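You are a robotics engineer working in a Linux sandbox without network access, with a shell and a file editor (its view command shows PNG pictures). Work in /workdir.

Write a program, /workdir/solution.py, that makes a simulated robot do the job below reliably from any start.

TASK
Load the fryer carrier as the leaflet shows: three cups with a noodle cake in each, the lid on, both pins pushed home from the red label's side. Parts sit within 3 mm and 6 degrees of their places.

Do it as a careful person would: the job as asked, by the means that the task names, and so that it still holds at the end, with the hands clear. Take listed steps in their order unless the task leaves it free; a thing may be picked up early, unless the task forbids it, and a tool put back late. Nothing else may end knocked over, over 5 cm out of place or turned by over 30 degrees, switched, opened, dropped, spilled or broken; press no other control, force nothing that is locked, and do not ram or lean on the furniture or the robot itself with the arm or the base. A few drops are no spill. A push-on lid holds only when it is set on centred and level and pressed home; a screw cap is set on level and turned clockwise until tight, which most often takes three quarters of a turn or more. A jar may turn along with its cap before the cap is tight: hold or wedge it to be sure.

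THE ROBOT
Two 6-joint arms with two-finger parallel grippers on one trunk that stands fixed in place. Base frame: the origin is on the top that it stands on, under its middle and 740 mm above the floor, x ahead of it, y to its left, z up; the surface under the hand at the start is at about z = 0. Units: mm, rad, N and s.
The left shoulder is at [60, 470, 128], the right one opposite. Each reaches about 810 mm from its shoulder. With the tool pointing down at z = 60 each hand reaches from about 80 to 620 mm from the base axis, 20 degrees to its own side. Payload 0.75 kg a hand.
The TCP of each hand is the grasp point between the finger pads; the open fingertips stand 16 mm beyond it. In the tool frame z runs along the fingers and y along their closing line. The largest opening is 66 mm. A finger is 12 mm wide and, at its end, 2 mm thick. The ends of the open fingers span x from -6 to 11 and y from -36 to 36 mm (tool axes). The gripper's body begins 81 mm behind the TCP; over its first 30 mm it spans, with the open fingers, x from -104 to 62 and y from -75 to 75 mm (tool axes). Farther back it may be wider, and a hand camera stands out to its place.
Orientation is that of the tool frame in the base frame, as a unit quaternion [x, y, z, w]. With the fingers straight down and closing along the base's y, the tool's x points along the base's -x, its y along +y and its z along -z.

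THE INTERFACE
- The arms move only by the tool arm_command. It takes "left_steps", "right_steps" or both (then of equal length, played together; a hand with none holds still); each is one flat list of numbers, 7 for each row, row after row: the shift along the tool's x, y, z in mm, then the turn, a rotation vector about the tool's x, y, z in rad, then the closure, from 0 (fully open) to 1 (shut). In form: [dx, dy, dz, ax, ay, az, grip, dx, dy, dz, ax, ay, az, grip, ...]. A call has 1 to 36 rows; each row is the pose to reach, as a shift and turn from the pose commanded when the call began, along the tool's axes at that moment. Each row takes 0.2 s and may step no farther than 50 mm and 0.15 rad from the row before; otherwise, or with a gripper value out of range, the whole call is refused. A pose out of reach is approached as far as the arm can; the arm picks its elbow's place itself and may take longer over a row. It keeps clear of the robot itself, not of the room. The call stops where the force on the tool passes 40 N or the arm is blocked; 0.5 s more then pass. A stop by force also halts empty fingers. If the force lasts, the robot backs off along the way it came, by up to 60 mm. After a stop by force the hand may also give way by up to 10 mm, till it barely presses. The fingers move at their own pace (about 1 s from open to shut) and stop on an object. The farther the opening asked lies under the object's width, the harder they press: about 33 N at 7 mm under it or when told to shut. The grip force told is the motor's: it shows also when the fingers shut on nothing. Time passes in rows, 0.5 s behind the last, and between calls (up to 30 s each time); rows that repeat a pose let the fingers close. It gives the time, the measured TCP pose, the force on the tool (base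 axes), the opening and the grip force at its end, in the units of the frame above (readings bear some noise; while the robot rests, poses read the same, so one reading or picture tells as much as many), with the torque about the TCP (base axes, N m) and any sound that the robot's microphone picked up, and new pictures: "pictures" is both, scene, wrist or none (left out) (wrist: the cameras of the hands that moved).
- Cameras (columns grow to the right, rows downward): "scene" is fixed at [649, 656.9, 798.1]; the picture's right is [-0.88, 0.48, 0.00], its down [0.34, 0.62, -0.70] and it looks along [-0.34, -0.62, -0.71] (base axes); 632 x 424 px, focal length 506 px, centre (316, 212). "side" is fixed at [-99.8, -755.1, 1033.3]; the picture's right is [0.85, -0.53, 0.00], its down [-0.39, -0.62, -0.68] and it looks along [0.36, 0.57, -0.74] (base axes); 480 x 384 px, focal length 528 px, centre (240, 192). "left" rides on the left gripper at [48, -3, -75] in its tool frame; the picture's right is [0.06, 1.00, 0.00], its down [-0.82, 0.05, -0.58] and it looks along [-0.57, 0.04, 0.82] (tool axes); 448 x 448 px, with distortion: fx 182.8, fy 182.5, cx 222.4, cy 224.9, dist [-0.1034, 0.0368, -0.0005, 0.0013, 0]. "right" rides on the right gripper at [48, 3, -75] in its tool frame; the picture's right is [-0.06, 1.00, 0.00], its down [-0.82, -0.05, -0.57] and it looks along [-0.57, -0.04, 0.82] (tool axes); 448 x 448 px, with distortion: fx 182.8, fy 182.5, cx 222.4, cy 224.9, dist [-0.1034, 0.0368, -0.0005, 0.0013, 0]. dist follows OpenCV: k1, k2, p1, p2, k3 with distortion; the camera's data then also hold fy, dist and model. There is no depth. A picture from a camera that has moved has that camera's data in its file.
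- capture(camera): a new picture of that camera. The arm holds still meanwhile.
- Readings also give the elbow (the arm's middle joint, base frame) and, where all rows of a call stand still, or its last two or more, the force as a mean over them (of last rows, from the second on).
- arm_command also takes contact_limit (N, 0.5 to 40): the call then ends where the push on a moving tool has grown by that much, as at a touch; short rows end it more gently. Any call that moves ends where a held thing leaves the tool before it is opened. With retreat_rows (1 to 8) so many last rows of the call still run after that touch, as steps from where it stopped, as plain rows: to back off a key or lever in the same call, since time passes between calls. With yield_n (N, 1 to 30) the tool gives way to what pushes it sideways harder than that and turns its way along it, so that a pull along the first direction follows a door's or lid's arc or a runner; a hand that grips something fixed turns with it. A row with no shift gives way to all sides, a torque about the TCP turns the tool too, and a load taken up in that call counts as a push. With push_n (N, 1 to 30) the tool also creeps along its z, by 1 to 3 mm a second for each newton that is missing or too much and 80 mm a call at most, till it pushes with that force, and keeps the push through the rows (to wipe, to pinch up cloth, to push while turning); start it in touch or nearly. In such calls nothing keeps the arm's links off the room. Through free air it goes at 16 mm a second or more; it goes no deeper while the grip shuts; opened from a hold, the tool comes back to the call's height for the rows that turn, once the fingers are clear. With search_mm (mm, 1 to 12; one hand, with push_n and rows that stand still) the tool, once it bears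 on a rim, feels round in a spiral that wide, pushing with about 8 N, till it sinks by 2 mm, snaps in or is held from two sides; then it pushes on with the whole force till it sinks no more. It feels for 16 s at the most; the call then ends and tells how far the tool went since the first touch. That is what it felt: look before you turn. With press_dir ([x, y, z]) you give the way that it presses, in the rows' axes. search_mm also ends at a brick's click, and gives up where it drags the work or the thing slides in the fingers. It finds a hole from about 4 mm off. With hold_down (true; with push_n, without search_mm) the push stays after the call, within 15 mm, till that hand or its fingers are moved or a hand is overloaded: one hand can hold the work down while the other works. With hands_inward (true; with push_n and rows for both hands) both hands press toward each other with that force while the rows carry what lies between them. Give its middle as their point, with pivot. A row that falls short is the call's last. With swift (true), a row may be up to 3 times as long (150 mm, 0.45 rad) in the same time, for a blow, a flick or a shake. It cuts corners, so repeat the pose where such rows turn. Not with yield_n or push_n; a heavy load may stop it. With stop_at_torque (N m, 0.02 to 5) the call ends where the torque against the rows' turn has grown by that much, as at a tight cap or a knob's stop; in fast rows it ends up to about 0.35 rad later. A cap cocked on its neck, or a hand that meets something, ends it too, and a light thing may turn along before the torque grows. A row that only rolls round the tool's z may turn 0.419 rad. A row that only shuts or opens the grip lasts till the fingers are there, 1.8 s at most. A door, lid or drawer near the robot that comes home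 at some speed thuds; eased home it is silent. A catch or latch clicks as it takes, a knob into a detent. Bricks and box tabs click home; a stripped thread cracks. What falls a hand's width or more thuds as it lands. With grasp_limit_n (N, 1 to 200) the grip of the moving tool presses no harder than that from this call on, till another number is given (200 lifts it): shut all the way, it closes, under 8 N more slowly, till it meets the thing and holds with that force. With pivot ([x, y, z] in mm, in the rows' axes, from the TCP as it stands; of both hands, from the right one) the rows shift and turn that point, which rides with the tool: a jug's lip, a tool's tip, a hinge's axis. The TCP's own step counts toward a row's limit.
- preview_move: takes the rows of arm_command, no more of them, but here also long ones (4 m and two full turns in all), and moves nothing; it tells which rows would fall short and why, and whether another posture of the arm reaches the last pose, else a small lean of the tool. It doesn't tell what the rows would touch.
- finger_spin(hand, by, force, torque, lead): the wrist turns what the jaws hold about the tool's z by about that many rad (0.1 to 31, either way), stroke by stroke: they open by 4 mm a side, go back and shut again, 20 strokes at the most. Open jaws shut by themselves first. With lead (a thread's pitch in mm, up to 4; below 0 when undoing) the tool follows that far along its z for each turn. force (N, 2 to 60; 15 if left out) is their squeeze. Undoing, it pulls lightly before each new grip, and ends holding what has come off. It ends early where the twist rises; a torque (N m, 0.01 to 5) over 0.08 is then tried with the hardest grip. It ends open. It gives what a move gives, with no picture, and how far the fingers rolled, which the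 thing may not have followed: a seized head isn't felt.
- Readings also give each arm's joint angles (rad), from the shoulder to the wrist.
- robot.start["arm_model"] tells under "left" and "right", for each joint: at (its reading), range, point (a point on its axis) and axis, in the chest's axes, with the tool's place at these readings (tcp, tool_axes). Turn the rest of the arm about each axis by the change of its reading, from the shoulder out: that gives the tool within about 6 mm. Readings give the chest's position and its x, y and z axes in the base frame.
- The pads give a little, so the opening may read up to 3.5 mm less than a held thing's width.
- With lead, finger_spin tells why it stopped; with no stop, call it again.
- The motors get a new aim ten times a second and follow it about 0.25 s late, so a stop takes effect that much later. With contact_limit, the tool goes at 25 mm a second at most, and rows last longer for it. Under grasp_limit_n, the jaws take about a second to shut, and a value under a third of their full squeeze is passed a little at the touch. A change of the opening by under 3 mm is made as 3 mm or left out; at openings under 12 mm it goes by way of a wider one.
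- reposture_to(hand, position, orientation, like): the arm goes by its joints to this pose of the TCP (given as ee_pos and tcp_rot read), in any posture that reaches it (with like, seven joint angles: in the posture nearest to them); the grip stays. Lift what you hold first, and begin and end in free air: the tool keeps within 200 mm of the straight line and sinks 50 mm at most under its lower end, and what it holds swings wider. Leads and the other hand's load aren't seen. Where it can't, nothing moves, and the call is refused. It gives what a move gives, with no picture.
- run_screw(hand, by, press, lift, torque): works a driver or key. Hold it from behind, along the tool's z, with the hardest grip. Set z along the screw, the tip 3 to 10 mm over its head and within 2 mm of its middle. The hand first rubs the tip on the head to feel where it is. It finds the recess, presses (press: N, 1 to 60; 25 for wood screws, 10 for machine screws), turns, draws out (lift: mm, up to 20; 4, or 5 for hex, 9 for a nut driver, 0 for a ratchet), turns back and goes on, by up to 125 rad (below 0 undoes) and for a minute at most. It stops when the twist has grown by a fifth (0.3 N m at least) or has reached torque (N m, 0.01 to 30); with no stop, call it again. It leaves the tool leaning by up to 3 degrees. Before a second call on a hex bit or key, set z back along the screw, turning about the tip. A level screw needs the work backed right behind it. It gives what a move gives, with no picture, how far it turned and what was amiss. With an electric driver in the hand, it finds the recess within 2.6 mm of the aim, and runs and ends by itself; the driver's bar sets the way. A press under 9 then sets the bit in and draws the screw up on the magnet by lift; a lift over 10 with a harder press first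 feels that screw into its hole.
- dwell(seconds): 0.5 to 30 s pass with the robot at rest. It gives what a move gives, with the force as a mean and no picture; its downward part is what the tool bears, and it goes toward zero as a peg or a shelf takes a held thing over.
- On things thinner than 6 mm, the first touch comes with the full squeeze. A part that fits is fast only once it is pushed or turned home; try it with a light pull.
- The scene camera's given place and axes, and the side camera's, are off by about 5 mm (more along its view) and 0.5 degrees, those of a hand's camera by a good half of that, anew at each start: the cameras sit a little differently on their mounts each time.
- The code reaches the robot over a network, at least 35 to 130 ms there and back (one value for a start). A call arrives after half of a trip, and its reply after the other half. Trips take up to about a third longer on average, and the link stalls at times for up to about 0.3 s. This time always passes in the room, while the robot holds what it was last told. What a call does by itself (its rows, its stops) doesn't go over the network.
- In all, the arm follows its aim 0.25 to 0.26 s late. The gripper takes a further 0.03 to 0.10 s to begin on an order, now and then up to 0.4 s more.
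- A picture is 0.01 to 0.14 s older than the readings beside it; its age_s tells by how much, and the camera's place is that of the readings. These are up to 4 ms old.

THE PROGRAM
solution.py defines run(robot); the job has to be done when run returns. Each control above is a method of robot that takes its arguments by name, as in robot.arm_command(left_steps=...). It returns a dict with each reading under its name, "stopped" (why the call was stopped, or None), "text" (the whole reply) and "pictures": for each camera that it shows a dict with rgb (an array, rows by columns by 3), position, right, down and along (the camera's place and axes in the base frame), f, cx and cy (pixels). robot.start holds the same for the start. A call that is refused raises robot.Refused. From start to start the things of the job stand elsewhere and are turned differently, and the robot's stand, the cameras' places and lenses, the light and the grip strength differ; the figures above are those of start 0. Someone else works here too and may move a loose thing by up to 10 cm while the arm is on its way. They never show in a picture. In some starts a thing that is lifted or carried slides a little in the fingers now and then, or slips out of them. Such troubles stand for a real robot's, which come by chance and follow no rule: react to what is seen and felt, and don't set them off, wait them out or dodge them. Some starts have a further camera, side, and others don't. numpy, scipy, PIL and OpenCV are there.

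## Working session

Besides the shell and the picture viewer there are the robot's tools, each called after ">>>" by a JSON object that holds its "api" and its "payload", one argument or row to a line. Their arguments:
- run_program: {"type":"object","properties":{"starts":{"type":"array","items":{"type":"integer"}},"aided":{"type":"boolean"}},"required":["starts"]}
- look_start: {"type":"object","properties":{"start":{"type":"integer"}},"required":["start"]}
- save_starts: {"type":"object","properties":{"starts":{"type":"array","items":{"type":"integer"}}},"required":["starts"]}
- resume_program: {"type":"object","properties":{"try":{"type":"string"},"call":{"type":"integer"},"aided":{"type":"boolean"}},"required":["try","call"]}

Start 0 reads:
time_s: 0.0
left_ee_pos: [282.1, 67.6, 279.8]
left_tcp_rot: [0.0, 1.0, 0.006, -0.004]
left_force: [0.7, -1.4, 0.1]
left_wrist_torque: [0.0, 0.02, -0.02]
left_finger_gap: 66.1
left_finger_force: 0.0
left_joint angles: [1.066, 0.442, 0.0, 0.77, 0.0, 1.946, 1.066]
left_elbow: [148.0, 310.8, 374.1]
right_ee_pos: [273.8, -225.6, 303.7]
right_tcp_rot: [-0.001, 1.0, -0.004, -0.004]
right_force: [0.6, -0.1, 0.0]
right_wrist_torque: [0.0, -0.01, -0.02]
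right_finger_gap: 66.1
right_finger_force: 0.0
right_joint angles: [0.853, -0.079, 0.0, 1.408, 0.0, 1.824, 0.852]
right_elbow: [84.0, -442.8, 431.9]
chest position: [0.1, -0.1, 127.9]
chest axes: [[1.0, 0.0004, 0.0], [-0.0004, 1.0, 0.0], [0.0, 0.0, 1.0]]
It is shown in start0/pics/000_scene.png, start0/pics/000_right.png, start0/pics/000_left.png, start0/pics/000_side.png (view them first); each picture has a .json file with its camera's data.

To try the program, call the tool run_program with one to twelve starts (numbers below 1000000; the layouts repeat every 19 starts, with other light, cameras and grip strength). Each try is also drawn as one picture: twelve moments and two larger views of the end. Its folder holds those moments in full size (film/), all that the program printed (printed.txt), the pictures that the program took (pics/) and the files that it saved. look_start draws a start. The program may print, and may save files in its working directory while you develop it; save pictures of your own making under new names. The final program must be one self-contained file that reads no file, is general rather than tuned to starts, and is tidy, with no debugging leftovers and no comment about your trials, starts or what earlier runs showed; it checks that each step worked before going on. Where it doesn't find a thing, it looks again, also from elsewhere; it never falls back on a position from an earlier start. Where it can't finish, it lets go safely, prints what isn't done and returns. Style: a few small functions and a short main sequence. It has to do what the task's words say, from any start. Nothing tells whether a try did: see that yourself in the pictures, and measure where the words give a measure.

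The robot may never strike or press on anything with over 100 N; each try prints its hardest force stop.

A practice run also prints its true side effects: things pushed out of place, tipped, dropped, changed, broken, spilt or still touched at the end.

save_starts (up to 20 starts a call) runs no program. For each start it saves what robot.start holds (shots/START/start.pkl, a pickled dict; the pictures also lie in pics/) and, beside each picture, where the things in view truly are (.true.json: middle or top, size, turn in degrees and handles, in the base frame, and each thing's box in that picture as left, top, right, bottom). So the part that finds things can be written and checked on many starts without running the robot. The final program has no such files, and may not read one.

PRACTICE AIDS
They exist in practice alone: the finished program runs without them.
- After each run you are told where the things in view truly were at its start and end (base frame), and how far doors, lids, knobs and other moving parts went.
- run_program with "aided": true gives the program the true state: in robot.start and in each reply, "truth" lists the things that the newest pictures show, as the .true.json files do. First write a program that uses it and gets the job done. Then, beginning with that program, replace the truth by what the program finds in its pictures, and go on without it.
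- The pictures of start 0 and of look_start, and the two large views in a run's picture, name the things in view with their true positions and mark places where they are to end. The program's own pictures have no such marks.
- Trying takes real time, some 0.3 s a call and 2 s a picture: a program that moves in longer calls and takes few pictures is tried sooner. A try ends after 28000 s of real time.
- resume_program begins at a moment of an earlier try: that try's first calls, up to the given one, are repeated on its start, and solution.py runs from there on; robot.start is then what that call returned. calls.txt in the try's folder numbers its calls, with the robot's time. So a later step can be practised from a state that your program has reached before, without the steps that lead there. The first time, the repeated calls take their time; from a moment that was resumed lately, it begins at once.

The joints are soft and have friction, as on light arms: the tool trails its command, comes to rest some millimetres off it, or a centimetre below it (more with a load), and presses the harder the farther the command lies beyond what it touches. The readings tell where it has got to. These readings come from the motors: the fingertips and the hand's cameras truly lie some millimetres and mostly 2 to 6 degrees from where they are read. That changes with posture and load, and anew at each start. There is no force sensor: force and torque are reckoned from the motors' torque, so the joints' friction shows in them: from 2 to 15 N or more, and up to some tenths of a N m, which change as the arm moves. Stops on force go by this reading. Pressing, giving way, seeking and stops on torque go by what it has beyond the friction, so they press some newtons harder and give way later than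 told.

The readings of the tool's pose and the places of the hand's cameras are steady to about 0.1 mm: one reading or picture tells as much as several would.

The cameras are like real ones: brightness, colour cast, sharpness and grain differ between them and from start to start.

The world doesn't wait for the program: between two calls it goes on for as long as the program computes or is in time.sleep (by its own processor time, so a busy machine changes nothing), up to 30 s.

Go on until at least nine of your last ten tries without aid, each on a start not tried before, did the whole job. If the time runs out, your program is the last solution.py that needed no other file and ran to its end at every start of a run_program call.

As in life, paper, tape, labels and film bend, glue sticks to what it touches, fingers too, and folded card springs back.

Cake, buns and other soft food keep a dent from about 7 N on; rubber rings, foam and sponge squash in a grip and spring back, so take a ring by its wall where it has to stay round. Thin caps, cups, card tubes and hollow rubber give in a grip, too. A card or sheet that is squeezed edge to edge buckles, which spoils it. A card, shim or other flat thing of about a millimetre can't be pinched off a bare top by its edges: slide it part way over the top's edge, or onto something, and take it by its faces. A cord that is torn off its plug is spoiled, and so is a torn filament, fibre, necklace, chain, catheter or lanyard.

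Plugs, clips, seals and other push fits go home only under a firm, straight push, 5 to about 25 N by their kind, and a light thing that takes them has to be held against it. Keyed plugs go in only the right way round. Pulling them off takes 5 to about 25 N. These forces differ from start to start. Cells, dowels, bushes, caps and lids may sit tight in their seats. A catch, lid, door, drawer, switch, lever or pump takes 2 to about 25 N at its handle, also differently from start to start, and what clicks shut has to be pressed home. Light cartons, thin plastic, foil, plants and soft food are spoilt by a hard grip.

```bash
cd /workdir; ls -laR . | head -60; cat start0/pics/*.json; nproc; free -g
```

```text
.:
total 16
drwxr-xr-x  4 agent agent 4096 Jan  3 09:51 .
drwxr-xr-x 22 root  root  4096 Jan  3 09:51 ..
drwxr-xr-x  2 agent agent 4096 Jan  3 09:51 pics
drwxr-xr-x  3 agent agent 4096 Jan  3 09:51 start0

./pics:
total 8
drwxr-xr-x 2 agent agent 4096 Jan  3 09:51 .
drwxr-xr-x 4 agent agent 4096 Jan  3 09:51 ..

./start0:
total 12
drwxr-xr-x 3 agent agent 4096 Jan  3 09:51 .
drwxr-xr-x 4 agent agent 4096 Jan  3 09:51 ..
drwxr-xr-x 2 agent agent 4096 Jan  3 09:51 pics

./start0/pics:
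total 1336
drwxr-xr-x 2 agent agent   4096 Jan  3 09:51 .
drwxr-xr-x 3 agent agent   4096 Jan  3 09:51 ..
-rw-r--r-- 1 agent agent    272 Jan  1  1970 000_left.json
-rw-r--r-- 1 agent agent 297386 Jan  1  1970 000_left.png
-rw-r--r-- 1 agent agent    275 Jan  1  1970 000_right.json
-rw-r--r-- 1 agent agent 288362 Jan  1  1970 000_right.png
-rw-r--r-- 1 agent agent    195 Jan  1  1970 000_scene.json
-rw-r--r-- 1 agent agent 415783 Jan  1  1970 000_scene.png
-rw-r--r-- 1 agent agent    195 Jan  1  1970 000_side.json
-rw-r--r-- 1 agent agent 333279 Jan  1  1970 000_side.png
{"position": [235.5, 64.6, 356.0], "right": [-0.059, 0.9982, 0.0128], "down": [0.8205, 0.0412, 0.5702], "along": [0.5686, 0.0442, -0.8215], "f": 182.8, "cx": 222.4, "cy": 224.9, "fy": 182.5, "dist": [-0.1034, 0.0368, -0.0005, 0.0013, 0], "model": "radial", "age_s": 0.046}{"position": [225.9, -222.2, 378.6], "right": [0.0597, 0.9981, -0.0103], "down": [0.8208, -0.0432, 0.5696], "along": [0.568, -0.0425, -0.8218], "f": 182.8, "cx": 222.4, "cy": 224.9, "fy": 182.5, "dist": [-0.1034, 0.0368, -0.0005, 0.0013, 0], "model": "radial", "age_s": 0.04}{"position": [649.0, 656.9, 798.1], "right": [-0.8768, 0.4808, 0.0], "down": [0.3418, 0.6233, -0.7033], "along": [-0.3382, -0.6167, -0.7109], "f": 506.2, "cx": 316.0, "cy": 212.0, "age_s": 0.035}{"position": [-99.8, -755.1, 1033.3], "right": [0.8468, -0.532, 0.0], "down": [-0.3918, -0.6237, -0.6764], "along": [0.3598, 0.5728, -0.7365], "f": 527.5, "cx": 240.0, "cy": 192.0, "age_s": 0.04}2
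               total        used        free      shared  buff/cache   available
Mem:               3           0           3           0           0           3
Swap:              0           0           0
```

View /workdir/start0/pics/000_scene.png

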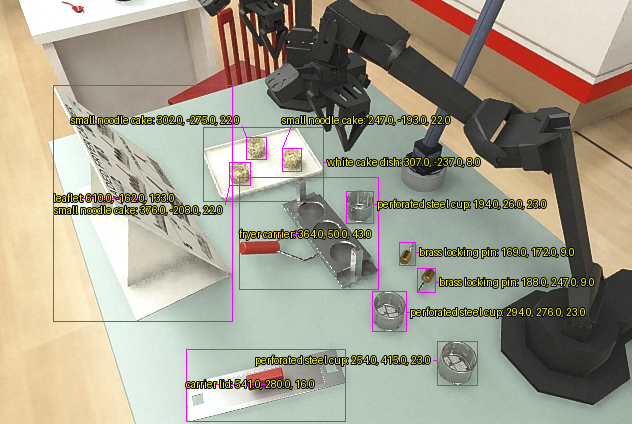

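View /workdir/start0/pics/000_right.png

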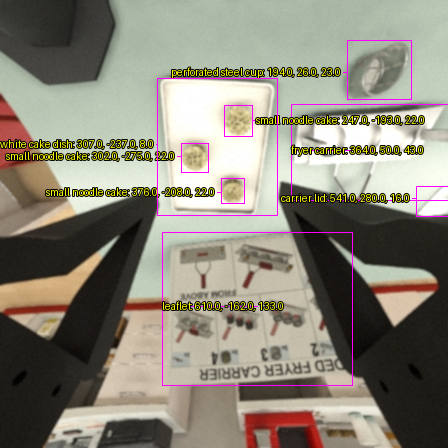

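View /workdir/start0/pics/000_left.png

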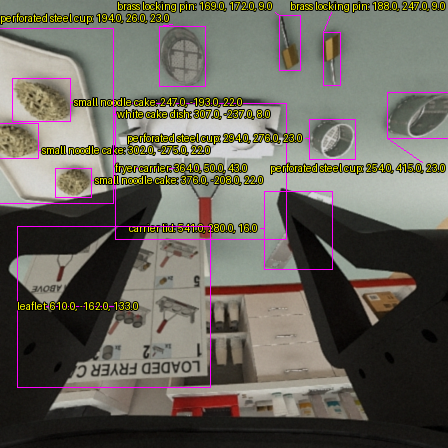

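View /workdir/start0/pics/000_side.png

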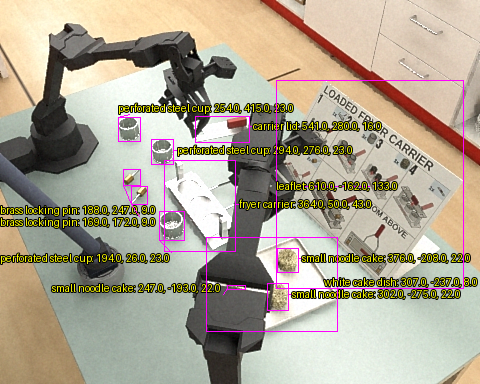

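>>> {"api": "save_starts", "payload": {
  "starts": [0,1,2,3,4,5,6,7,8,9,10,11,12,13,14,15,16,17,18]
}}

```text
shots/0: start.pkl, pics/000_scene.true.json, pics/000_right.true.json, pics/000_left.true.json, pics/000_side.true.json
shots/1: start.pkl, pics/000_scene.true.json, pics/000_right.true.json, pics/000_left.true.json, pics/000_side.true.json
shots/2: start.pkl, pics/000_scene.true.json, pics/000_right.true.json, pics/000_left.true.json, pics/000_side.true.json
shots/3: start.pkl, pics/000_scene.true.json, pics/000_right.true.json, pics/000_left.true.json, pics/000_side.true.json
shots/4: start.pkl, pics/000_scene.true.json, pics/000_right.true.json, pics/000_left.true.json, pics/000_side.true.json
shots/5: start.pkl, pics/000_scene.true.json, pics/000_right.true.json, pics/000_left.true.json, pics/000_side.true.json
shots/6: start.pkl, pics/000_scene.true.json, pics/000_right.true.json, pics/000_left.true.json, pics/000_side.true.json
shots/7: start.pkl, pics/000_scene.true.json, pics/000_right.true.json, pics/000_left.true.json, pics/000_side.true.json
shots/8: start.pkl, pics/000_scene.true.json, pics/000_right.true.json, pics/000_left.true.json, pics/000_side.true.json
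shots/9: start.pkl, pics/000_scene.true.json, pics/000_right.true.json, pics/000_left.true.json, pics/000_side.true.json
shots/10: start.pkl, pics/000_scene.true.json, pics/000_right.true.json, pics/000_left.true.json, pics/000_side.true.json
shots/11: start.pkl, pics/000_scene.true.json, pics/000_right.true.json, pics/000_left.true.json, pics/000_side.true.json
shots/12: start.pkl, pics/000_scene.true.json, pics/000_right.true.json, pics/000_left.true.json, pics/000_side.true.json
shots/13: start.pkl, pics/000_scene.true.json, pics/000_right.true.json, pics/000_left.true.json, pics/000_side.true.json
shots/14: start.pkl, pics/000_scene.true.json, pics/000_right.true.json, pics/000_left.true.json, pics/000_side.true.json
shots/15: start.pkl, pics/000_scene.true.json, pics/000_right.true.json, pics/000_left.true.json, pics/000_side.true.json
shots/16: start.pkl, pics/000_scene.true.json, pics/000_right.true.json, pics/000_left.true.json, pics/000_side.true.json
shots/17: start.pkl, pics/000_scene.true.json, pics/000_right.true.json, pics/000_left.true.json, pics/000_side.true.json
shots/18: start.pkl, pics/000_scene.true.json, pics/000_right.true.json, pics/000_left.true.json, pics/000_side.true.json
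```

```bash
cd /workdir; ls shots/0 shots/0/pics; cat shots/0/pics/000_scene.true.json; python3 -c "
import pickle
d=pickle.load(open('shots/0/start.pkl','rb'))
for k,v in d.items():
    if k=='pictures':
        for c,p in v.items(): print(c,{a:(b if a!='rgb' else b.shape) for a,b in p.items()})
    else: print(k,':',v)
"; python3 -V; pip list 2>/dev/null
```

```text
shots/0:
pics
start.pkl

shots/0/pics:
000_left.json
000_left.png
000_left.true.json
000_right.json
000_right.png
000_right.true.json
000_scene.json
000_scene.png
000_scene.true.json
000_side.json
000_side.png
000_side.true.json
{"time_s": 0.0, "things": [{"name": "fryer carrier", "centre": [364.0, 50.0, 43.0], "size": [260.0, 233.0, 86.0], "yaw": -90.0, "tilt": 0, "foot_top_z": [0.0, 86.0], "box": [239, 177, 378, 289]}, {"name": "perforated steel cup", "centre": [294.0, 276.0, 23.0], "size": [56.0, 56.0, 46.0], "yaw": -109.0, "tilt": 0, "foot_top_z": [0.0, 46.0], "box": [372, 291, 406, 331]}, {"name": "small noodle cake", "centre": [247.0, -193.0, 22.0], "size": [46.0, 46.0, 36.0], "yaw": -97.0, "tilt": 0, "foot_top_z": [4.0, 40.0], "box": [282, 148, 301, 171]}, {"name": "perforated steel cup", "centre": [254.0, 415.0, 23.0], "size": [56.0, 56.0, 46.0], "yaw": -97.0, "tilt": 0, "foot_top_z": [0.0, 46.0], "box": [437, 341, 477, 385]}, {"name": "small noodle cake", "centre": [302.0, -275.0, 22.0], "size": [46.0, 46.0, 36.0], "yaw": -57.0, "tilt": 0, "foot_top_z": [4.0, 40.0], "box": [246, 137, 266, 159]}, {"name": "perforated steel cup", "centre": [194.0, 26.0, 23.0], "size": [56.0, 56.0, 46.0], "yaw": -5.0, "tilt": 0, "foot_top_z": [0.0, 46.0], "box": [346, 191, 373, 223]}, {"name": "small noodle cake", "centre": [376.0, -208.0, 22.0], "size": [46.0, 46.0, 36.0], "yaw": -17.0, "tilt": 0, "foot_top_z": [4.0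, 40.0], "box": [229, 162, 250, 185]}, {"name": "carrier lid", "centre": [541.0, 280.0, 16.0], "size": [258.0, 64.0, 31.0], "yaw": 165.0, "tilt": 0, "foot_top_z": [0.0, 31.0], "box": [186, 349, 345, 421]}, {"name": "brass locking pin", "centre": [188.0, 247.0, 9.0], "size": [18.0, 58.0, 18.0], "yaw": -64.0, "tilt": 0, "foot_top_z": [0.0, 19.0], "box": [417, 268, 435, 292]}, {"name": "brass locking pin", "centre": [169.0, 172.0, 9.0], "size": [18.0, 58.0, 18.0], "yaw": 120.0, "tilt": 0, "foot_top_z": [0.0, 19.0], "box": [399, 242, 415, 265]}, {"name": "white cake dish", "centre": [307.0, -237.0, 8.0], "size": [190.0, 250.0, 16.0], "yaw": -97.0, "tilt": 0, "foot_top_z": [0.0, 16.0], "box": [203, 127, 323, 201]}, {"name": "leaflet", "centre": [610.0, -162.0, 133.0], "size": [420.0, 193.0, 265.0], "yaw": -87.0, "tilt": 0, "foot_top_z": [0.0, 265.0], "box": [53, 85, 232, 321]}]}stopped : None
text : time_s: 0.0
left_ee_pos: [282.1, 67.6, 279.8]
left_tcp_rot: [0.0, 1.0, 0.006, -0.004]
left_force: [0.7, -1.4, 0.1]
left_wrist_torque: [0.0, 0.02, -0.02]
left_finger_gap: 66.1
left_finger_force: 0.0
left_joint angles: [1.066, 0.442, 0.0, 0.77, 0.0, 1.946, 1.066]
left_elbow: [148.0, 310.8, 374.1]
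right_ee_pos: [273.8, -225.6, 303.7]
right_tcp_rot: [-0.001, 1.0, -0.004, -0.004]
right_force: [0.6, -0.1, 0.0]
right_wrist_torque: [0.0, -0.01, -0.02]
right_finger_gap: 66.1
right_finger_force: 0.0
right_joint angles: [0.853, -0.079, 0.0, 1.408, 0.0, 1.824, 0.852]
right_elbow: [84.0, -442.8, 431.9]
chest position: [0.1, -0.1, 127.9]
chest axes: [[1.0, 0.0004, 0.0], [-0.0004, 1.0, 0.0], [0.0, 0.0, 1.0]]
time_s : 0.0
left_ee_pos : [282.1, 67.6, 279.8]
left_tcp_rot : [0.0, 1.0, 0.006, -0.004]
left_force : [0.7, -1.4, 0.1]
left_wrist_torque : [0.0, 0.02, -0.02]
left_finger_gap : 66.1
left_finger_force : 0.0
left_joint angles : [1.066, 0.442, 0.0, 0.77, 0.0, 1.946, 1.066]
left_elbow : [148.0, 310.8, 374.1]
right_ee_pos : [273.8, -225.6, 303.7]
right_tcp_rot : [-0.001, 1.0, -0.004, -0.004]
right_force : [0.6, -0.1, 0.0]
right_wrist_torque : [0.0, -0.01, -0.02]
right_finger_gap : 66.1
right_finger_force : 0.0
right_joint angles : [0.853, -0.079, 0.0, 1.408, 0.0, 1.824, 0.852]
right_elbow : [84.0, -442.8, 431.9]
chest position : [0.1, -0.1, 127.9]
chest axes : [[1.0, 0.0004, 0.0], [-0.0004, 1.0, 0.0], [0.0, 0.0, 1.0]]
scene {'position': array([649. , 656.9, 798.1]), 'right': array([-0.8768,  0.4808,  0.    ]), 'down': array([ 0.3418,  0.6233, -0.7033]), 'along': array([-0.3382, -0.6167, -0.7109]), 'f': 506.2, 'cx': 316.0, 'cy': 212.0, 'age_s': 0.035, 'rgb': (424, 632, 3)}
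right {'position': array([ 225.9, -222.2,  378.6]), 'right': array([ 0.0597,  0.9981, -0.0103]), 'down': array([ 0.8208, -0.0432,  0.5696]), 'along': array([ 0.568 , -0.0425, -0.8218]), 'f': 182.8, 'cx': 222.4, 'cy': 224.9, 'fy': 182.5, 'dist': array([-0.1034,  0.0368, -0.0005,  0.0013,  0.    ]), 'model': 'radial', 'age_s': 0.04, 'rgb': (448, 448, 3)}
left {'position': array([235.5,  64.6, 356. ]), 'right': array([-0.059 ,  0.9982,  0.0128]), 'down': array([0.8205, 0.0412, 0.5702]), 'along': array([ 0.5686,  0.0442, -0.8215]), 'f': 182.8, 'cx': 222.4, 'cy': 224.9, 'fy': 182.5, 'dist': array([-0.1034,  0.0368, -0.0005,  0.0013,  0.    ]), 'model': 'radial', 'age_s': 0.046, 'rgb': (448, 448, 3)}
side {'position': array([ -99.8, -755.1, 1033.3]), 'right': array([ 0.8468, -0.532 ,  0.    ]), 'down': array([-0.3918, -0.6237, -0.6764]), 'along': array([ 0.3598,  0.5728, -0.7365]), 'f': 527.5, 'cx': 240.0, 'cy': 192.0, 'age_s': 0.04, 'rgb': (384, 480, 3)}
arm_model : {'left': {'at': [1.06622, 0.44087, 0.0, 0.77004, 0.00052, 1.94569, 1.06552], 'range': [[-3.05433, 3.05433], [-1.81514, 1.22173], [0.0, 0.0], [0.03491, 3.10669], [-3.05433, 3.05433], [-1.8326, 2.19911], [-3.05433, 3.05433]], 'point': [[60.0, 470.0, -48.0], [60.0, 470.0, 0.0], [60.0, 470.0, 0.0], [147.9, 310.8, 245.9], [238.4, 146.9, 316.4], [283.7, 65.0, 351.6], [282.9, 66.3, 246.8]], 'axis': [[0.0, 0.0, -1.0], [0.8754, 0.4834, 0.0], [0.0, 0.0, 0.0], [0.8754, 0.4834, 0.0], [-0.4525, 0.8193, -0.3522], [0.8755, 0.4833, -0.0004], [0.0077, -0.013, 0.9999]], 'slides': [False, False, False, False, False, False, False], 'tcp': [282.2, 67.6, 151.8], 'tool_axes': [[-1.0, 0.0, 0.0069], [0.0, 0.9999, 0.013], [-0.0069, 0.013, -0.9999]]}, 'right': {'at': [0.85294, -0.07941, 0.0, 1.40935, 0.0, 1.82404, 0.8512], 'range': [[-3.05433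, 3.05433], [-1.81514, 1.22173], [0.0, 0.0], [0.03491, 3.10669], [-3.05433, 3.05433], [-1.8326, 2.19911], [-3.05433, 3.05433]], 'point': [[60.0, -470.0, -48.0], [60.0, -470.0, 0.0], [60.0, -470.0, 0.0], [83.4, -443.2, 303.8], [211.2, -296.9, 351.5], [275.0, -223.8, 375.4], [274.2, -224.7, 270.6]], 'axis': [[0.0, 0.0, 1.0], [-0.7532, 0.6578, 0.0], [0.0, 0.0, 0.0], [-0.7532, 0.6578, 0.0], [0.6388, 0.7314, 0.2386], [-0.7532, 0.6578, 0.0], [-0.0082, -0.0093, -0.9999]], 'slides': [False, False, False, False, False, False, False], 'tcp': [273.5, -225.6, 175.7], 'tool_axes': [[-1.0, -0.0008, 0.0074], [-0.0009, 1.0, -0.0093], [-0.0074, -0.0093, -0.9999]]}}
Python 3.13.15
```

```bash
cd /workdir; cat > tools.py <<'E'
import pickle, json, numpy as np, cv2
def load(s): return pickle.load(open(f'/workdir/shots/{s}/start.pkl','rb'))
def truth(s):
    T={}
    out=[]
    for c in ['scene','side','left','right']:
        try: t=json.load(open(f'/workdir/shots/{s}/pics/000_{c}.true.json'))['things']
        except FileNotFoundError: continue
        for a in t:
            k=(a['name'],tuple(a['centre']))
            if k not in T: T[k]=a; out.append(a)
    return out
def save(p,rgb): cv2.imwrite(p,cv2.cvtColor(np.ascontiguousarray(rgb),cv2.COLOR_RGB2BGR))
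def up(im,k): return cv2.resize(im,None,fx=k,fy=k,interpolation=cv2.INTER_CUBIC)
def grid(ims,n):
    h=max(i.shape[0] for i in ims); w=max(i.shape[1] for i in ims)
    rows=(len(ims)+n-1)//n
    G=np.zeros((rows*h,n*w,3),np.uint8)
    for k,i in enumerate(ims): G[k//n*h:k//n*h+i.shape[0],k%n*w:k%n*w+i.shape[1]]=i
    return G
E
mkdir -p v; python3 -c "
from tools import *
for s in range(19):
    d=load(s)
    print('==',s,list(d['pictures']),d['left_ee_pos'],d['right_ee_pos'],d['pictures']['scene']['position'],d['pictures']['scene']['f'],d['pictures']['scene']['rgb'].shape, d['pictures']['left']['f'])
    for t in sorted(truth(s),key=lambda t:t['name']): print('   ',t['name'],t['centre'],t['size'],t['yaw'])
ims=[load(s)['pictures']['scene']['rgb'] for s in range(19)]
save('v/a.png',grid(ims[:9],3)); save('v/b.png',grid(ims[9:18],3))
"; python3 -c "import scipy,cv2,numpy;print(scipy.__version__,cv2.__version__,numpy.__version__)"; python3 -c "import matplotlib"; python3 -c "import torch";python3 -c "import numba"; which gcc
```

```text
== 0 ['scene', 'right', 'left', 'side'] [282.1, 67.6, 279.8] [273.8, -225.6, 303.7] [649.  656.9 798.1] 506.2 (424, 632, 3) 182.8
    brass locking pin [188.0, 247.0, 9.0] [18.0, 58.0, 18.0] -64.0
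    brass locking pin [169.0, 172.0, 9.0] [18.0, 58.0, 18.0] 120.0
    carrier lid [541.0, 280.0, 16.0] [258.0, 64.0, 31.0] 165.0
    fryer carrier [364.0, 50.0, 43.0] [260.0, 233.0, 86.0] -90.0
    leaflet [610.0, -162.0, 133.0] [420.0, 193.0, 265.0] -87.0
    perforated steel cup [294.0, 276.0, 23.0] [56.0, 56.0, 46.0] -109.0
    perforated steel cup [254.0, 415.0, 23.0] [56.0, 56.0, 46.0] -97.0
    perforated steel cup [194.0, 26.0, 23.0] [56.0, 56.0, 46.0] -5.0
    small noodle cake [247.0, -193.0, 22.0] [46.0, 46.0, 36.0] -97.0
    small noodle cake [302.0, -275.0, 22.0] [46.0, 46.0, 36.0] -57.0
    small noodle cake [376.0, -208.0, 22.0] [46.0, 46.0, 36.0] -17.0
    white cake dish [307.0, -237.0, 8.0] [190.0, 250.0, 16.0] -97.0
== 1 ['scene', 'right', 'left', 'side'] [330.7, 125.9, 226.0] [336.6, -108.7, 225.7] [780.6 548.5 874.4] 436.5 (424, 632, 3) 182.8
    brass locking pin [78.0, 284.0, 9.0] [18.0, 58.0, 18.0] 172.0
    brass locking pin [78.0, 124.0, 9.0] [18.0, 58.0, 18.0] 170.0
    carrier lid [522.0, 368.0, 16.0] [258.0, 64.0, 31.0] -171.0
    fryer carrier [401.0, 121.0, 43.0] [260.0, 233.0, 86.0] -95.0
    leaflet [663.0, -164.0, 133.0] [420.0, 193.0, 265.0] -86.0
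    perforated steel cup [207.0, 345.0, 23.0] [56.0, 56.0, 46.0] 79.0
    perforated steel cup [216.0, 189.0, 23.0] [56.0, 56.0, 46.0] 138.0
    perforated steel cup [254.0, 454.0, 23.0] [56.0, 56.0, 46.0] 18.0
    small noodle cake [256.0, -163.0, 22.0] [46.0, 46.0, 36.0] -76.0
    small noodle cake [337.0, -220.0, 22.0] [46.0, 46.0, 36.0] -36.0
    small noodle cake [382.0, -132.0, 22.0] [46.0, 46.0, 36.0] 4.0
    white cake dish [328.0, -183.0, 8.0] [190.0, 250.0, 16.0] -76.0
== 2 ['scene', 'right', 'left', 'side'] [347.8, 68.4, 227.1] [395.5, -471.0, 222.1] [-232.3 -505.6  840.9] 582.5 (424, 632, 3) 182.8
    brass locking pin [472.0, -3.0, 9.0] [18.0, 58.0, 18.0] 4.0
    brass locking pin [236.0, -47.0, 9.0] [18.0, 58.0, 18.0] -55.0
    carrier lid [512.0, 251.0, 16.0] [258.0, 64.0, 31.0] -69.0
    fryer carrier [285.0, 138.0, 43.0] [260.0, 233.0, 86.0] 95.0
    leaflet [625.0, -125.0, 133.0] [420.0, 193.0, 265.0] -89.0
    perforated steel cup [50.0, 333.0, 23.0] [56.0, 56.0, 46.0] -113.0
    perforated steel cup [229.0, 444.0, 23.0] [56.0, 56.0, 46.0] 106.0
    perforated steel cup [322.0, 449.0, 23.0] [56.0, 56.0, 46.0] 180.0
    small noodle cake [130.0, -205.0, 22.0] [46.0, 46.0, 36.0] -84.0
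    small noodle cake [202.0, -273.0, 22.0] [46.0, 46.0, 36.0] -44.0
    small noodle cake [260.0, -192.0, 22.0] [46.0, 46.0, 36.0] -4.0
    white cake dish [199.0, -236.0, 8.0] [190.0, 250.0, 16.0] -84.0
== 3 ['scene', 'right', 'left', 'side'] [346.6, 73.7, 225.7] [337.5, -247.5, 254.2] [ -17.1 -664.9 1160.2] 582.5 (424, 632, 3) 182.8
    brass locking pin [145.0, 256.0, 9.0] [18.0, 58.0, 18.0] 19.0
    brass locking pin [244.0, -80.0, 9.0] [18.0, 58.0, 18.0] -29.0
    carrier lid [583.0, 311.0, 16.0] [258.0, 64.0, 31.0] 42.0
    fryer carrier [429.0, 16.0, 43.0] [260.0, 233.0, 86.0] -92.0
    leaflet [684.0, -212.0, 133.0] [420.0, 193.0, 265.0] -89.0
    perforated steel cup [254.0, 18.0, 23.0] [56.0, 56.0, 46.0] -108.0
    perforated steel cup [400.0, 342.0, 23.0] [56.0, 56.0, 46.0] 8.0
    perforated steel cup [403.0, 257.0, 23.0] [56.0, 56.0, 46.0] -117.0
    small noodle cake [327.0, -252.0, 22.0] [46.0, 46.0, 36.0] -105.0
    small noodle cake [371.0, -341.0, 22.0] [46.0, 46.0, 36.0] -65.0
    small noodle cake [453.0, -285.0, 22.0] [46.0, 46.0, 36.0] -25.0
    white cake dish [380.0, -304.0, 8.0] [190.0, 250.0, 16.0] -105.0
== 4 ['scene', 'right', 'left', 'side'] [338.9, 104.7, 226.5] [314.8, -163.4, 227.0] [-252.4 -916.6  920.4] 582.5 (424, 632, 3) 182.8
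    brass locking pin [386.0, 241.0, 9.0] [18.0, 58.0, 18.0] -89.0
    brass locking pin [172.0, 254.0, 9.0] [18.0, 58.0, 18.0] -170.0
    carrier lid [469.0, 435.0, 16.0] [258.0, 64.0, 31.0] -35.0
    fryer carrier [343.0, 46.0, 43.0] [260.0, 233.0, 86.0] -90.0
    leaflet [597.0, -241.0, 133.0] [420.0, 193.0, 265.0] -83.0
    perforated steel cup [158.0, 66.0, 23.0] [56.0, 56.0, 46.0] 130.0
    perforated steel cup [206.0, 366.0, 23.0] [56.0, 56.0, 46.0] -19.0
    perforated steel cup [88.0, 217.0, 23.0] [56.0, 56.0, 46.0] -179.0
    small noodle cake [226.0, -188.0, 22.0] [46.0, 46.0, 36.0] -81.0
    small noodle cake [302.0, -251.0, 22.0] [46.0, 46.0, 36.0] -41.0
    small noodle cake [355.0, -167.0, 22.0] [46.0, 46.0, 36.0] -1.0
    white cake dish [296.0, -214.0, 8.0] [190.0, 250.0, 16.0] -81.0
== 5 ['scene', 'right', 'left', 'side'] [289.1, 26.6, 224.5] [338.8, -245.8, 268.4] [ -86.1 -794.2 1069. ] 582.5 (424, 632, 3) 182.8
    brass locking pin [230.0, 371.0, 9.0] [18.0, 58.0, 18.0] -162.0
    brass locking pin [288.0, 247.0, 9.0] [18.0, 58.0, 18.0] -36.0
    carrier lid [589.0, 323.0, 16.0] [258.0, 64.0, 31.0] -90.0
    fryer carrier [428.0, 1.0, 43.0] [260.0, 233.0, 86.0] -87.0
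    leaflet [675.0, -181.0, 133.0] [420.0, 193.0, 265.0] -89.0
    perforated steel cup [114.0, 87.0, 23.0] [56.0, 56.0, 46.0] -75.0
    perforated steel cup [206.0, 16.0, 23.0] [56.0, 56.0, 46.0] -152.0
    perforated steel cup [475.0, 232.0, 23.0] [56.0, 56.0, 46.0] 89.0
    small noodle cake [343.0, -267.0, 22.0] [46.0, 46.0, 36.0] -91.0
    small noodle cake [407.0, -342.0, 22.0] [46.0, 46.0, 36.0] -51.0
    small noodle cake [473.0, -268.0, 22.0] [46.0, 46.0, 36.0] -11.0
    white cake dish [407.0, -304.0, 8.0] [190.0, 250.0, 16.0] -91.0
== 6 ['scene', 'right', 'left', 'side'] [340.9, 96.6, 226.4] [302.7, -183.8, 252.4] [-496.  1046.1 1317.6] 582.5 (424, 632, 3) 182.8
    brass locking pin [215.0, 120.0, 9.0] [18.0, 58.0, 18.0] -72.0
    brass locking pin [240.0, 35.0, 9.0] [18.0, 58.0, 18.0] -95.0
    carrier lid [613.0, 391.0, 16.0] [258.0, 64.0, 31.0] 162.0
    fryer carrier [419.0, 110.0, 43.0] [260.0, 233.0, 86.0] -1.0
    leaflet [670.0, -70.0, 133.0] [420.0, 193.0, 265.0] -89.0
    perforated steel cup [164.0, 266.0, 23.0] [56.0, 56.0, 46.0] 141.0
    perforated steel cup [393.0, 329.0, 23.0] [56.0, 56.0, 46.0] -6.0
    perforated steel cup [342.0, 409.0, 23.0] [56.0, 56.0, 46.0] -92.0
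    small noodle cake [204.0, -105.0, 22.0] [46.0, 46.0, 36.0] -113.0
    small noodle cake [234.0, -200.0, 22.0] [46.0, 46.0, 36.0] -73.0
    small noodle cake [324.0, -157.0, 22.0] [46.0, 46.0, 36.0] -33.0
    white cake dish [249.0, -165.0, 8.0] [190.0, 250.0, 16.0] -113.0
== 7 ['scene', 'right', 'left', 'side'] [337.3, 109.4, 226.2] [269.6, -107.5, 278.3] [ 898.2  550.6 1220.2] 516.2 (424, 632, 3) 182.8
    brass locking pin [236.0, 240.0, 9.0] [18.0, 58.0, 18.0] -14.0
    brass locking pin [130.0, 197.0, 9.0] [18.0, 58.0, 18.0] -168.0
    carrier lid [633.0, 316.0, 16.0] [258.0, 64.0, 31.0] 82.0
    fryer carrier [398.0, 87.0, 43.0] [260.0, 233.0, 86.0] -91.0
    leaflet [664.0, -102.0, 133.0] [420.0, 193.0, 265.0] -95.0
    perforated steel cup [206.0, 337.0, 23.0] [56.0, 56.0, 46.0] 31.0
    perforated steel cup [168.0, 91.0, 23.0] [56.0, 56.0, 46.0] -142.0
    perforated steel cup [406.0, 289.0, 23.0] [56.0, 56.0, 46.0] 12.0
    small noodle cake [182.0, -169.0, 22.0] [46.0, 46.0, 36.0] -76.0
    small noodle cake [263.0, -226.0, 22.0] [46.0, 46.0, 36.0] -36.0
    small noodle cake [308.0, -138.0, 22.0] [46.0, 46.0, 36.0] 4.0
    white cake dish [254.0, -189.0, 8.0] [190.0, 250.0, 16.0] -76.0
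== 8 ['scene', 'right', 'left', 'side'] [396.1, 469.6, 280.1] [329.8, -257.5, 285.1] [ 162.8 -522.4  927.5] 582.5 (424, 632, 3) 182.8
    brass locking pin [173.0, -47.0, 9.0] [18.0, 58.0, 18.0] 84.0
    brass locking pin [262.0, -33.0, 9.0] [18.0, 58.0, 18.0] 17.0
    carrier lid [277.0, 364.0, 16.0] [258.0, 64.0, 31.0] -178.0
    fryer carrier [424.0, 12.0, 43.0] [260.0, 233.0, 86.0] -92.0
    leaflet [675.0, -262.0, 133.0] [420.0, 193.0, 265.0] -93.0
    perforated steel cup [211.0, 58.0, 23.0] [56.0, 56.0, 46.0] 174.0
    perforated steel cup [184.0, 246.0, 23.0] [56.0, 56.0, 46.0] 65.0
    perforated steel cup [621.0, 316.0, 23.0] [56.0, 56.0, 46.0] 117.0
    small noodle cake [341.0, -218.0, 22.0] [46.0, 46.0, 36.0] -100.0
    small noodle cake [393.0, -302.0, 22.0] [46.0, 46.0, 36.0] -60.0
    small noodle cake [470.0, -239.0, 22.0] [46.0, 46.0, 36.0] -20.0
    white cake dish [399.0, -265.0, 8.0] [190.0, 250.0, 16.0] -100.0
== 9 ['scene', 'right', 'left', 'side'] [321.0, 151.7, 275.7] [340.6, -98.4, 226.5] [-352.8  896.8 1560.7] 582.5 (424, 632, 3) 182.8
    brass locking pin [431.0, 308.0, 9.0] [18.0, 58.0, 18.0] 72.0
    brass locking pin [157.0, 205.0, 9.0] [18.0, 58.0, 18.0] -57.0
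    carrier lid [549.0, 435.0, 16.0] [258.0, 64.0, 31.0] 14.0
    fryer carrier [401.0, 123.0, 43.0] [260.0, 233.0, 86.0] -84.0
    leaflet [664.0, -46.0, 133.0] [420.0, 193.0, 265.0] -88.0
    perforated steel cup [225.0, 407.0, 23.0] [56.0, 56.0, 46.0] 153.0
    perforated steel cup [187.0, 296.0, 23.0] [56.0, 56.0, 46.0] -91.0
    perforated steel cup [360.0, 494.0, 23.0] [56.0, 56.0, 46.0] 154.0
    small noodle cake [185.0, -110.0, 22.0] [46.0, 46.0, 36.0] -110.0
    small noodle cake [220.0, -203.0, 22.0] [46.0, 46.0, 36.0] -70.0
    small noodle cake [307.0, -156.0, 22.0] [46.0, 46.0, 36.0] -30.0
    white cake dish [233.0, -168.0, 8.0] [190.0, 250.0, 16.0] -110.0
== 10 ['scene', 'right', 'left', 'side'] [347.0, 73.3, 226.0] [289.1, -204.7, 317.1] [988.7 -44.1 879.4] 547.1 (424, 632, 3) 182.8
    brass locking pin [195.0, 228.0, 9.0] [18.0, 58.0, 18.0] 100.0
    brass locking pin [171.0, 84.0, 9.0] [18.0, 58.0, 18.0] 137.0
    carrier lid [242.0, 452.0, 16.0] [258.0, 64.0, 31.0] 47.0
    fryer carrier [350.0, 48.0, 43.0] [260.0, 233.0, 86.0] -88.0
    leaflet [598.0, -235.0, 133.0] [420.0, 193.0, 265.0] -87.0
    perforated steel cup [425.0, 314.0, 23.0] [56.0, 56.0, 46.0] -74.0
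    perforated steel cup [539.0, 281.0, 23.0] [56.0, 56.0, 46.0] 0.0
    perforated steel cup [331.0, 247.0, 23.0] [56.0, 56.0, 46.0] -12.0
    small noodle cake [246.0, -173.0, 22.0] [46.0, 46.0, 36.0] -97.0
    small noodle cake [302.0, -255.0, 22.0] [46.0, 46.0, 36.0] -57.0
    small noodle cake [375.0, -189.0, 22.0] [46.0, 46.0, 36.0] -17.0
    white cake dish [306.0, -218.0, 8.0] [190.0, 250.0, 16.0] -97.0
== 11 ['scene', 'right', 'left', 'side'] [289.4, 24.0, 225.7] [349.3, -230.3, 228.3] [-133.7  821.1 1002.6] 582.5 (424, 632, 3) 182.8
    brass locking pin [41.0, 182.0, 9.0] [18.0, 58.0, 18.0] -148.0
    brass locking pin [163.0, 19.0, 9.0] [18.0, 58.0, 18.0] -37.0
    carrier lid [501.0, 278.0, 16.0] [258.0, 64.0, 31.0] -3.0
    fryer carrier [357.0, 69.0, 43.0] [260.0, 233.0, 86.0] -99.0
    leaflet [621.0, -194.0, 133.0] [420.0, 193.0, 265.0] -91.0
    perforated steel cup [168.0, 162.0, 23.0] [56.0, 56.0, 46.0] -121.0
    perforated steel cup [165.0, 331.0, 23.0] [56.0, 56.0, 46.0] 6.0
    perforated steel cup [267.0, 291.0, 23.0] [56.0, 56.0, 46.0] -75.0
    small noodle cake [241.0, -219.0, 22.0] [46.0, 46.0, 36.0] -93.0
    small noodle cake [302.0, -297.0, 22.0] [46.0, 46.0, 36.0] -53.0
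    small noodle cake [371.0, -226.0, 22.0] [46.0, 46.0, 36.0] -13.0
    white cake dish [304.0, -259.0, 8.0] [190.0, 250.0, 16.0] -93.0
== 12 ['scene', 'right', 'left', 'side'] [287.2, 46.1, 276.7] [326.6, -261.7, 286.8] [594.1 726.7 726.5] 507.7 (424, 632, 3) 182.8
    brass locking pin [151.0, 244.0, 9.0] [18.0, 58.0, 18.0] -164.0
    brass locking pin [112.0, 36.0, 9.0] [18.0, 58.0, 18.0] 80.0
    carrier lid [568.0, 297.0, 16.0] [258.0, 64.0, 31.0] 3.0
    fryer carrier [359.0, 69.0, 43.0] [260.0, 233.0, 86.0] -86.0
    leaflet [616.0, -128.0, 133.0] [420.0, 193.0, 265.0] -89.0
    perforated steel cup [109.0, 152.0, 23.0] [56.0, 56.0, 46.0] 174.0
    perforated steel cup [228.0, 372.0, 23.0] [56.0, 56.0, 46.0] -13.0
    perforated steel cup [230.0, 267.0, 23.0] [56.0, 56.0, 46.0] -157.0
    small noodle cake [224.0, -212.0, 22.0] [46.0, 46.0, 36.0] -97.0
    small noodle cake [279.0, -294.0, 22.0] [46.0, 46.0, 36.0] -57.0
    small noodle cake [353.0, -228.0, 22.0] [46.0, 46.0, 36.0] -17.0
    white cake dish [283.0, -257.0, 8.0] [190.0, 250.0, 16.0] -97.0
== 13 ['scene', 'right', 'left', 'side'] [339.7, 100.3, 225.8] [321.7, -149.1, 247.9] [1042.  -313.9  643.9] 545.9 (424, 632, 3) 182.8
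    brass locking pin [433.0, 304.0, 9.0] [18.0, 58.0, 18.0] 119.0
    brass locking pin [199.0, -76.0, 9.0] [18.0, 58.0, 18.0] 177.0
    carrier lid [226.0, 360.0, 16.0] [258.0, 64.0, 31.0] -84.0
    fryer carrier [430.0, 100.0, 43.0] [260.0, 233.0, 86.0] -89.0
    leaflet [684.0, -127.0, 133.0] [420.0, 193.0, 265.0] -90.0
    perforated steel cup [243.0, 159.0, 23.0] [56.0, 56.0, 46.0] -25.0
    perforated steel cup [635.0, 452.0, 23.0] [56.0, 56.0, 46.0] 46.0
    perforated steel cup [526.0, 292.0, 23.0] [56.0, 56.0, 46.0] 15.0
    small noodle cake [322.0, -184.0, 22.0] [46.0, 46.0, 36.0] -77.0
    small noodle cake [402.0, -242.0, 22.0] [46.0, 46.0, 36.0] -37.0
    small noodle cake [448.0, -154.0, 22.0] [46.0, 46.0, 36.0] 3.0
    white cake dish [393.0, -205.0, 8.0] [190.0, 250.0, 16.0] -77.0
== 14 ['scene', 'right', 'left', 'side'] [396.1, 469.5, 263.0] [339.3, -246.0, 267.4] [-581.7 1086.2 1337.1] 582.5 (424, 632, 3) 182.8
    brass locking pin [134.0, -4.0, 9.0] [18.0, 58.0, 18.0] 72.0
    brass locking pin [402.0, -126.0, 9.0] [18.0, 58.0, 18.0] -118.0
    carrier lid [535.0, 392.0, 16.0] [258.0, 64.0, 31.0] 68.0
    fryer carrier [387.0, 71.0, 43.0] [260.0, 233.0, 86.0] -91.0
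    leaflet [631.0, -169.0, 133.0] [420.0, 193.0, 265.0] -91.0
    perforated steel cup [216.0, 402.0, 23.0] [56.0, 56.0, 46.0] 43.0
    perforated steel cup [71.0, 321.0, 23.0] [56.0, 56.0, 46.0] -40.0
    perforated steel cup [312.0, 319.0, 23.0] [56.0, 56.0, 46.0] -16.0
    small noodle cake [133.0, -184.0, 22.0] [46.0, 46.0, 36.0] -84.0
    small noodle cake [205.0, -253.0, 22.0] [46.0, 46.0, 36.0] -44.0
    small noodle cake [262.0, -172.0, 22.0] [46.0, 46.0, 36.0] -4.0
    white cake dish [201.0, -215.0, 8.0] [190.0, 250.0, 16.0] -84.0
== 15 ['scene', 'right', 'left', 'side'] [281.4, 72.5, 272.1] [395.9, -470.5, 269.2] [ 121.6 -613.2  908.8] 582.5 (424, 632, 3) 182.8
    brass locking pin [166.0, 266.0, 9.0] [18.0, 58.0, 18.0] 53.0
    brass locking pin [107.0, 10.0, 9.0] [18.0, 58.0, 18.0] -43.0
    carrier lid [464.0, 368.0, 16.0] [258.0, 64.0, 31.0] -120.0
    fryer carrier [377.0, 37.0, 43.0] [260.0, 233.0, 86.0] -90.0
    leaflet [633.0, -196.0, 133.0] [420.0, 193.0, 265.0] -91.0
    perforated steel cup [147.0, 135.0, 23.0] [56.0, 56.0, 46.0] 95.0
    perforated steel cup [24.0, 245.0, 23.0] [56.0, 56.0, 46.0] -75.0
    perforated steel cup [174.0, 379.0, 23.0] [56.0, 56.0, 46.0] -67.0
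    small noodle cake [268.0, -209.0, 22.0] [46.0, 46.0, 36.0] -98.0
    small noodle cake [321.0, -293.0, 22.0] [46.0, 46.0, 36.0] -58.0
    small noodle cake [397.0, -228.0, 22.0] [46.0, 46.0, 36.0] -18.0
    white cake dish [327.0, -255.0, 8.0] [190.0, 250.0, 16.0] -98.0
== 16 ['scene', 'right', 'left', 'side'] [331.5, 126.1, 252.4] [337.8, -105.7, 227.1] [-156.3 -347.8  913.5] 528.5 (424, 632, 3) 182.8
    brass locking pin [84.0, 308.0, 9.0] [18.0, 58.0, 18.0] -50.0
    brass locking pin [29.0, 184.0, 9.0] [18.0, 58.0, 18.0] 163.0
    carrier lid [341.0, 452.0, 16.0] [258.0, 64.0, 31.0] -118.0
    fryer carrier [212.0, 117.0, 43.0] [260.0, 233.0, 86.0] -101.0
    leaflet [475.0, -94.0, 133.0] [420.0, 193.0, 265.0] -88.0
    perforated steel cup [-81.0, 129.0, 23.0] [56.0, 56.0, 46.0] -133.0
    perforated steel cup [-63.0, 343.0, 23.0] [56.0, 56.0, 46.0] 130.0
    perforated steel cup [178.0, 336.0, 23.0] [56.0, 56.0, 46.0] -87.0
    small noodle cake [129.0, -180.0, 22.0] [46.0, 46.0, 36.0] -70.0
    small noodle cake [216.0, -228.0, 22.0] [46.0, 46.0, 36.0] -30.0
    small noodle cake [251.0, -135.0, 22.0] [46.0, 46.0, 36.0] 10.0
    white cake dish [203.0, -192.0, 8.0] [190.0, 250.0, 16.0] -70.0
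== 17 ['scene', 'right', 'left', 'side'] [339.3, 103.2, 226.3] [334.2, -117.5, 226.7] [1025.3  374.8  803.4] 526.3 (424, 632, 3) 182.8
    brass locking pin [217.0, 270.0, 9.0] [18.0, 58.0, 18.0] -20.0
    brass locking pin [131.0, 286.0, 9.0] [18.0, 58.0, 18.0] -102.0
    carrier lid [418.0, 438.0, 16.0] [258.0, 64.0, 31.0] 79.0
    fryer carrier [409.0, 119.0, 43.0] [260.0, 233.0, 86.0] -86.0
    leaflet [673.0, -129.0, 133.0] [420.0, 193.0, 265.0] -89.0
    perforated steel cup [89.0, 179.0, 23.0] [56.0, 56.0, 46.0] -64.0
    perforated steel cup [216.0, 170.0, 23.0] [56.0, 56.0, 46.0] -40.0
    perforated steel cup [175.0, 365.0, 23.0] [56.0, 56.0, 46.0] -36.0
    small noodle cake [303.0, -140.0, 22.0] [46.0, 46.0, 36.0] -103.0
    small noodle cake [349.0, -227.0, 22.0] [46.0, 46.0, 36.0] -63.0
    small noodle cake [429.0, -169.0, 22.0] [46.0, 46.0, 36.0] -23.0
    white cake dish [358.0, -190.0, 8.0] [190.0, 250.0, 16.0] -103.0
== 18 ['scene', 'right', 'left', 'side'] [348.4, 65.8, 224.8] [351.4, -304.8, 280.5] [-259.8 -529.4  863.9] 578.2 (424, 632, 3) 182.8
    brass locking pin [227.0, 142.0, 9.0] [18.0, 58.0, 18.0] 149.0
    brass locking pin [501.0, -226.0, 9.0] [18.0, 58.0, 18.0] -120.0
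    carrier lid [385.0, 255.0, 16.0] [258.0, 64.0, 31.0] 176.0
    fryer carrier [435.0, 32.0, 43.0] [260.0, 233.0, 86.0] -89.0
    leaflet [675.0, -246.0, 133.0] [420.0, 193.0, 265.0] -90.0
    perforated steel cup [438.0, 354.0, 23.0] [56.0, 56.0, 46.0] -130.0
    perforated steel cup [306.0, 371.0, 23.0] [56.0, 56.0, 46.0] 105.0
    perforated steel cup [157.0, 346.0, 23.0] [56.0, 56.0, 46.0] 29.0
    small noodle cake [141.0, -204.0, 22.0] [46.0, 46.0, 36.0] -84.0
    small noodle cake [213.0, -272.0, 22.0] [46.0, 46.0, 36.0] -44.0
    small noodle cake [270.0, -191.0, 22.0] [46.0, 46.0, 36.0] -4.0
    white cake dish [209.0, -234.0, 8.0] [190.0, 250.0, 16.0] -84.0
1.16.1 4.12.0 2.3.5Traceback (most recent call last):
  File "<string>", line 1, in <module>
    import matplotlib
ModuleNotFoundError: No module named 'matplotlib'
Traceback (most recent call last):
  File "<string>", line 1, in <module>
    import torch
ModuleNotFoundError: No module named 'torch'
Traceback (most recent call last):
  File "<string>", line 1, in <module>
    import numba
ModuleNotFoundError: No module named 'numba'
which: no gcc in (/usr/local/sbin:/usr/local/bin:/usr/sbin:/usr/bin:/sbin:/bin)
```

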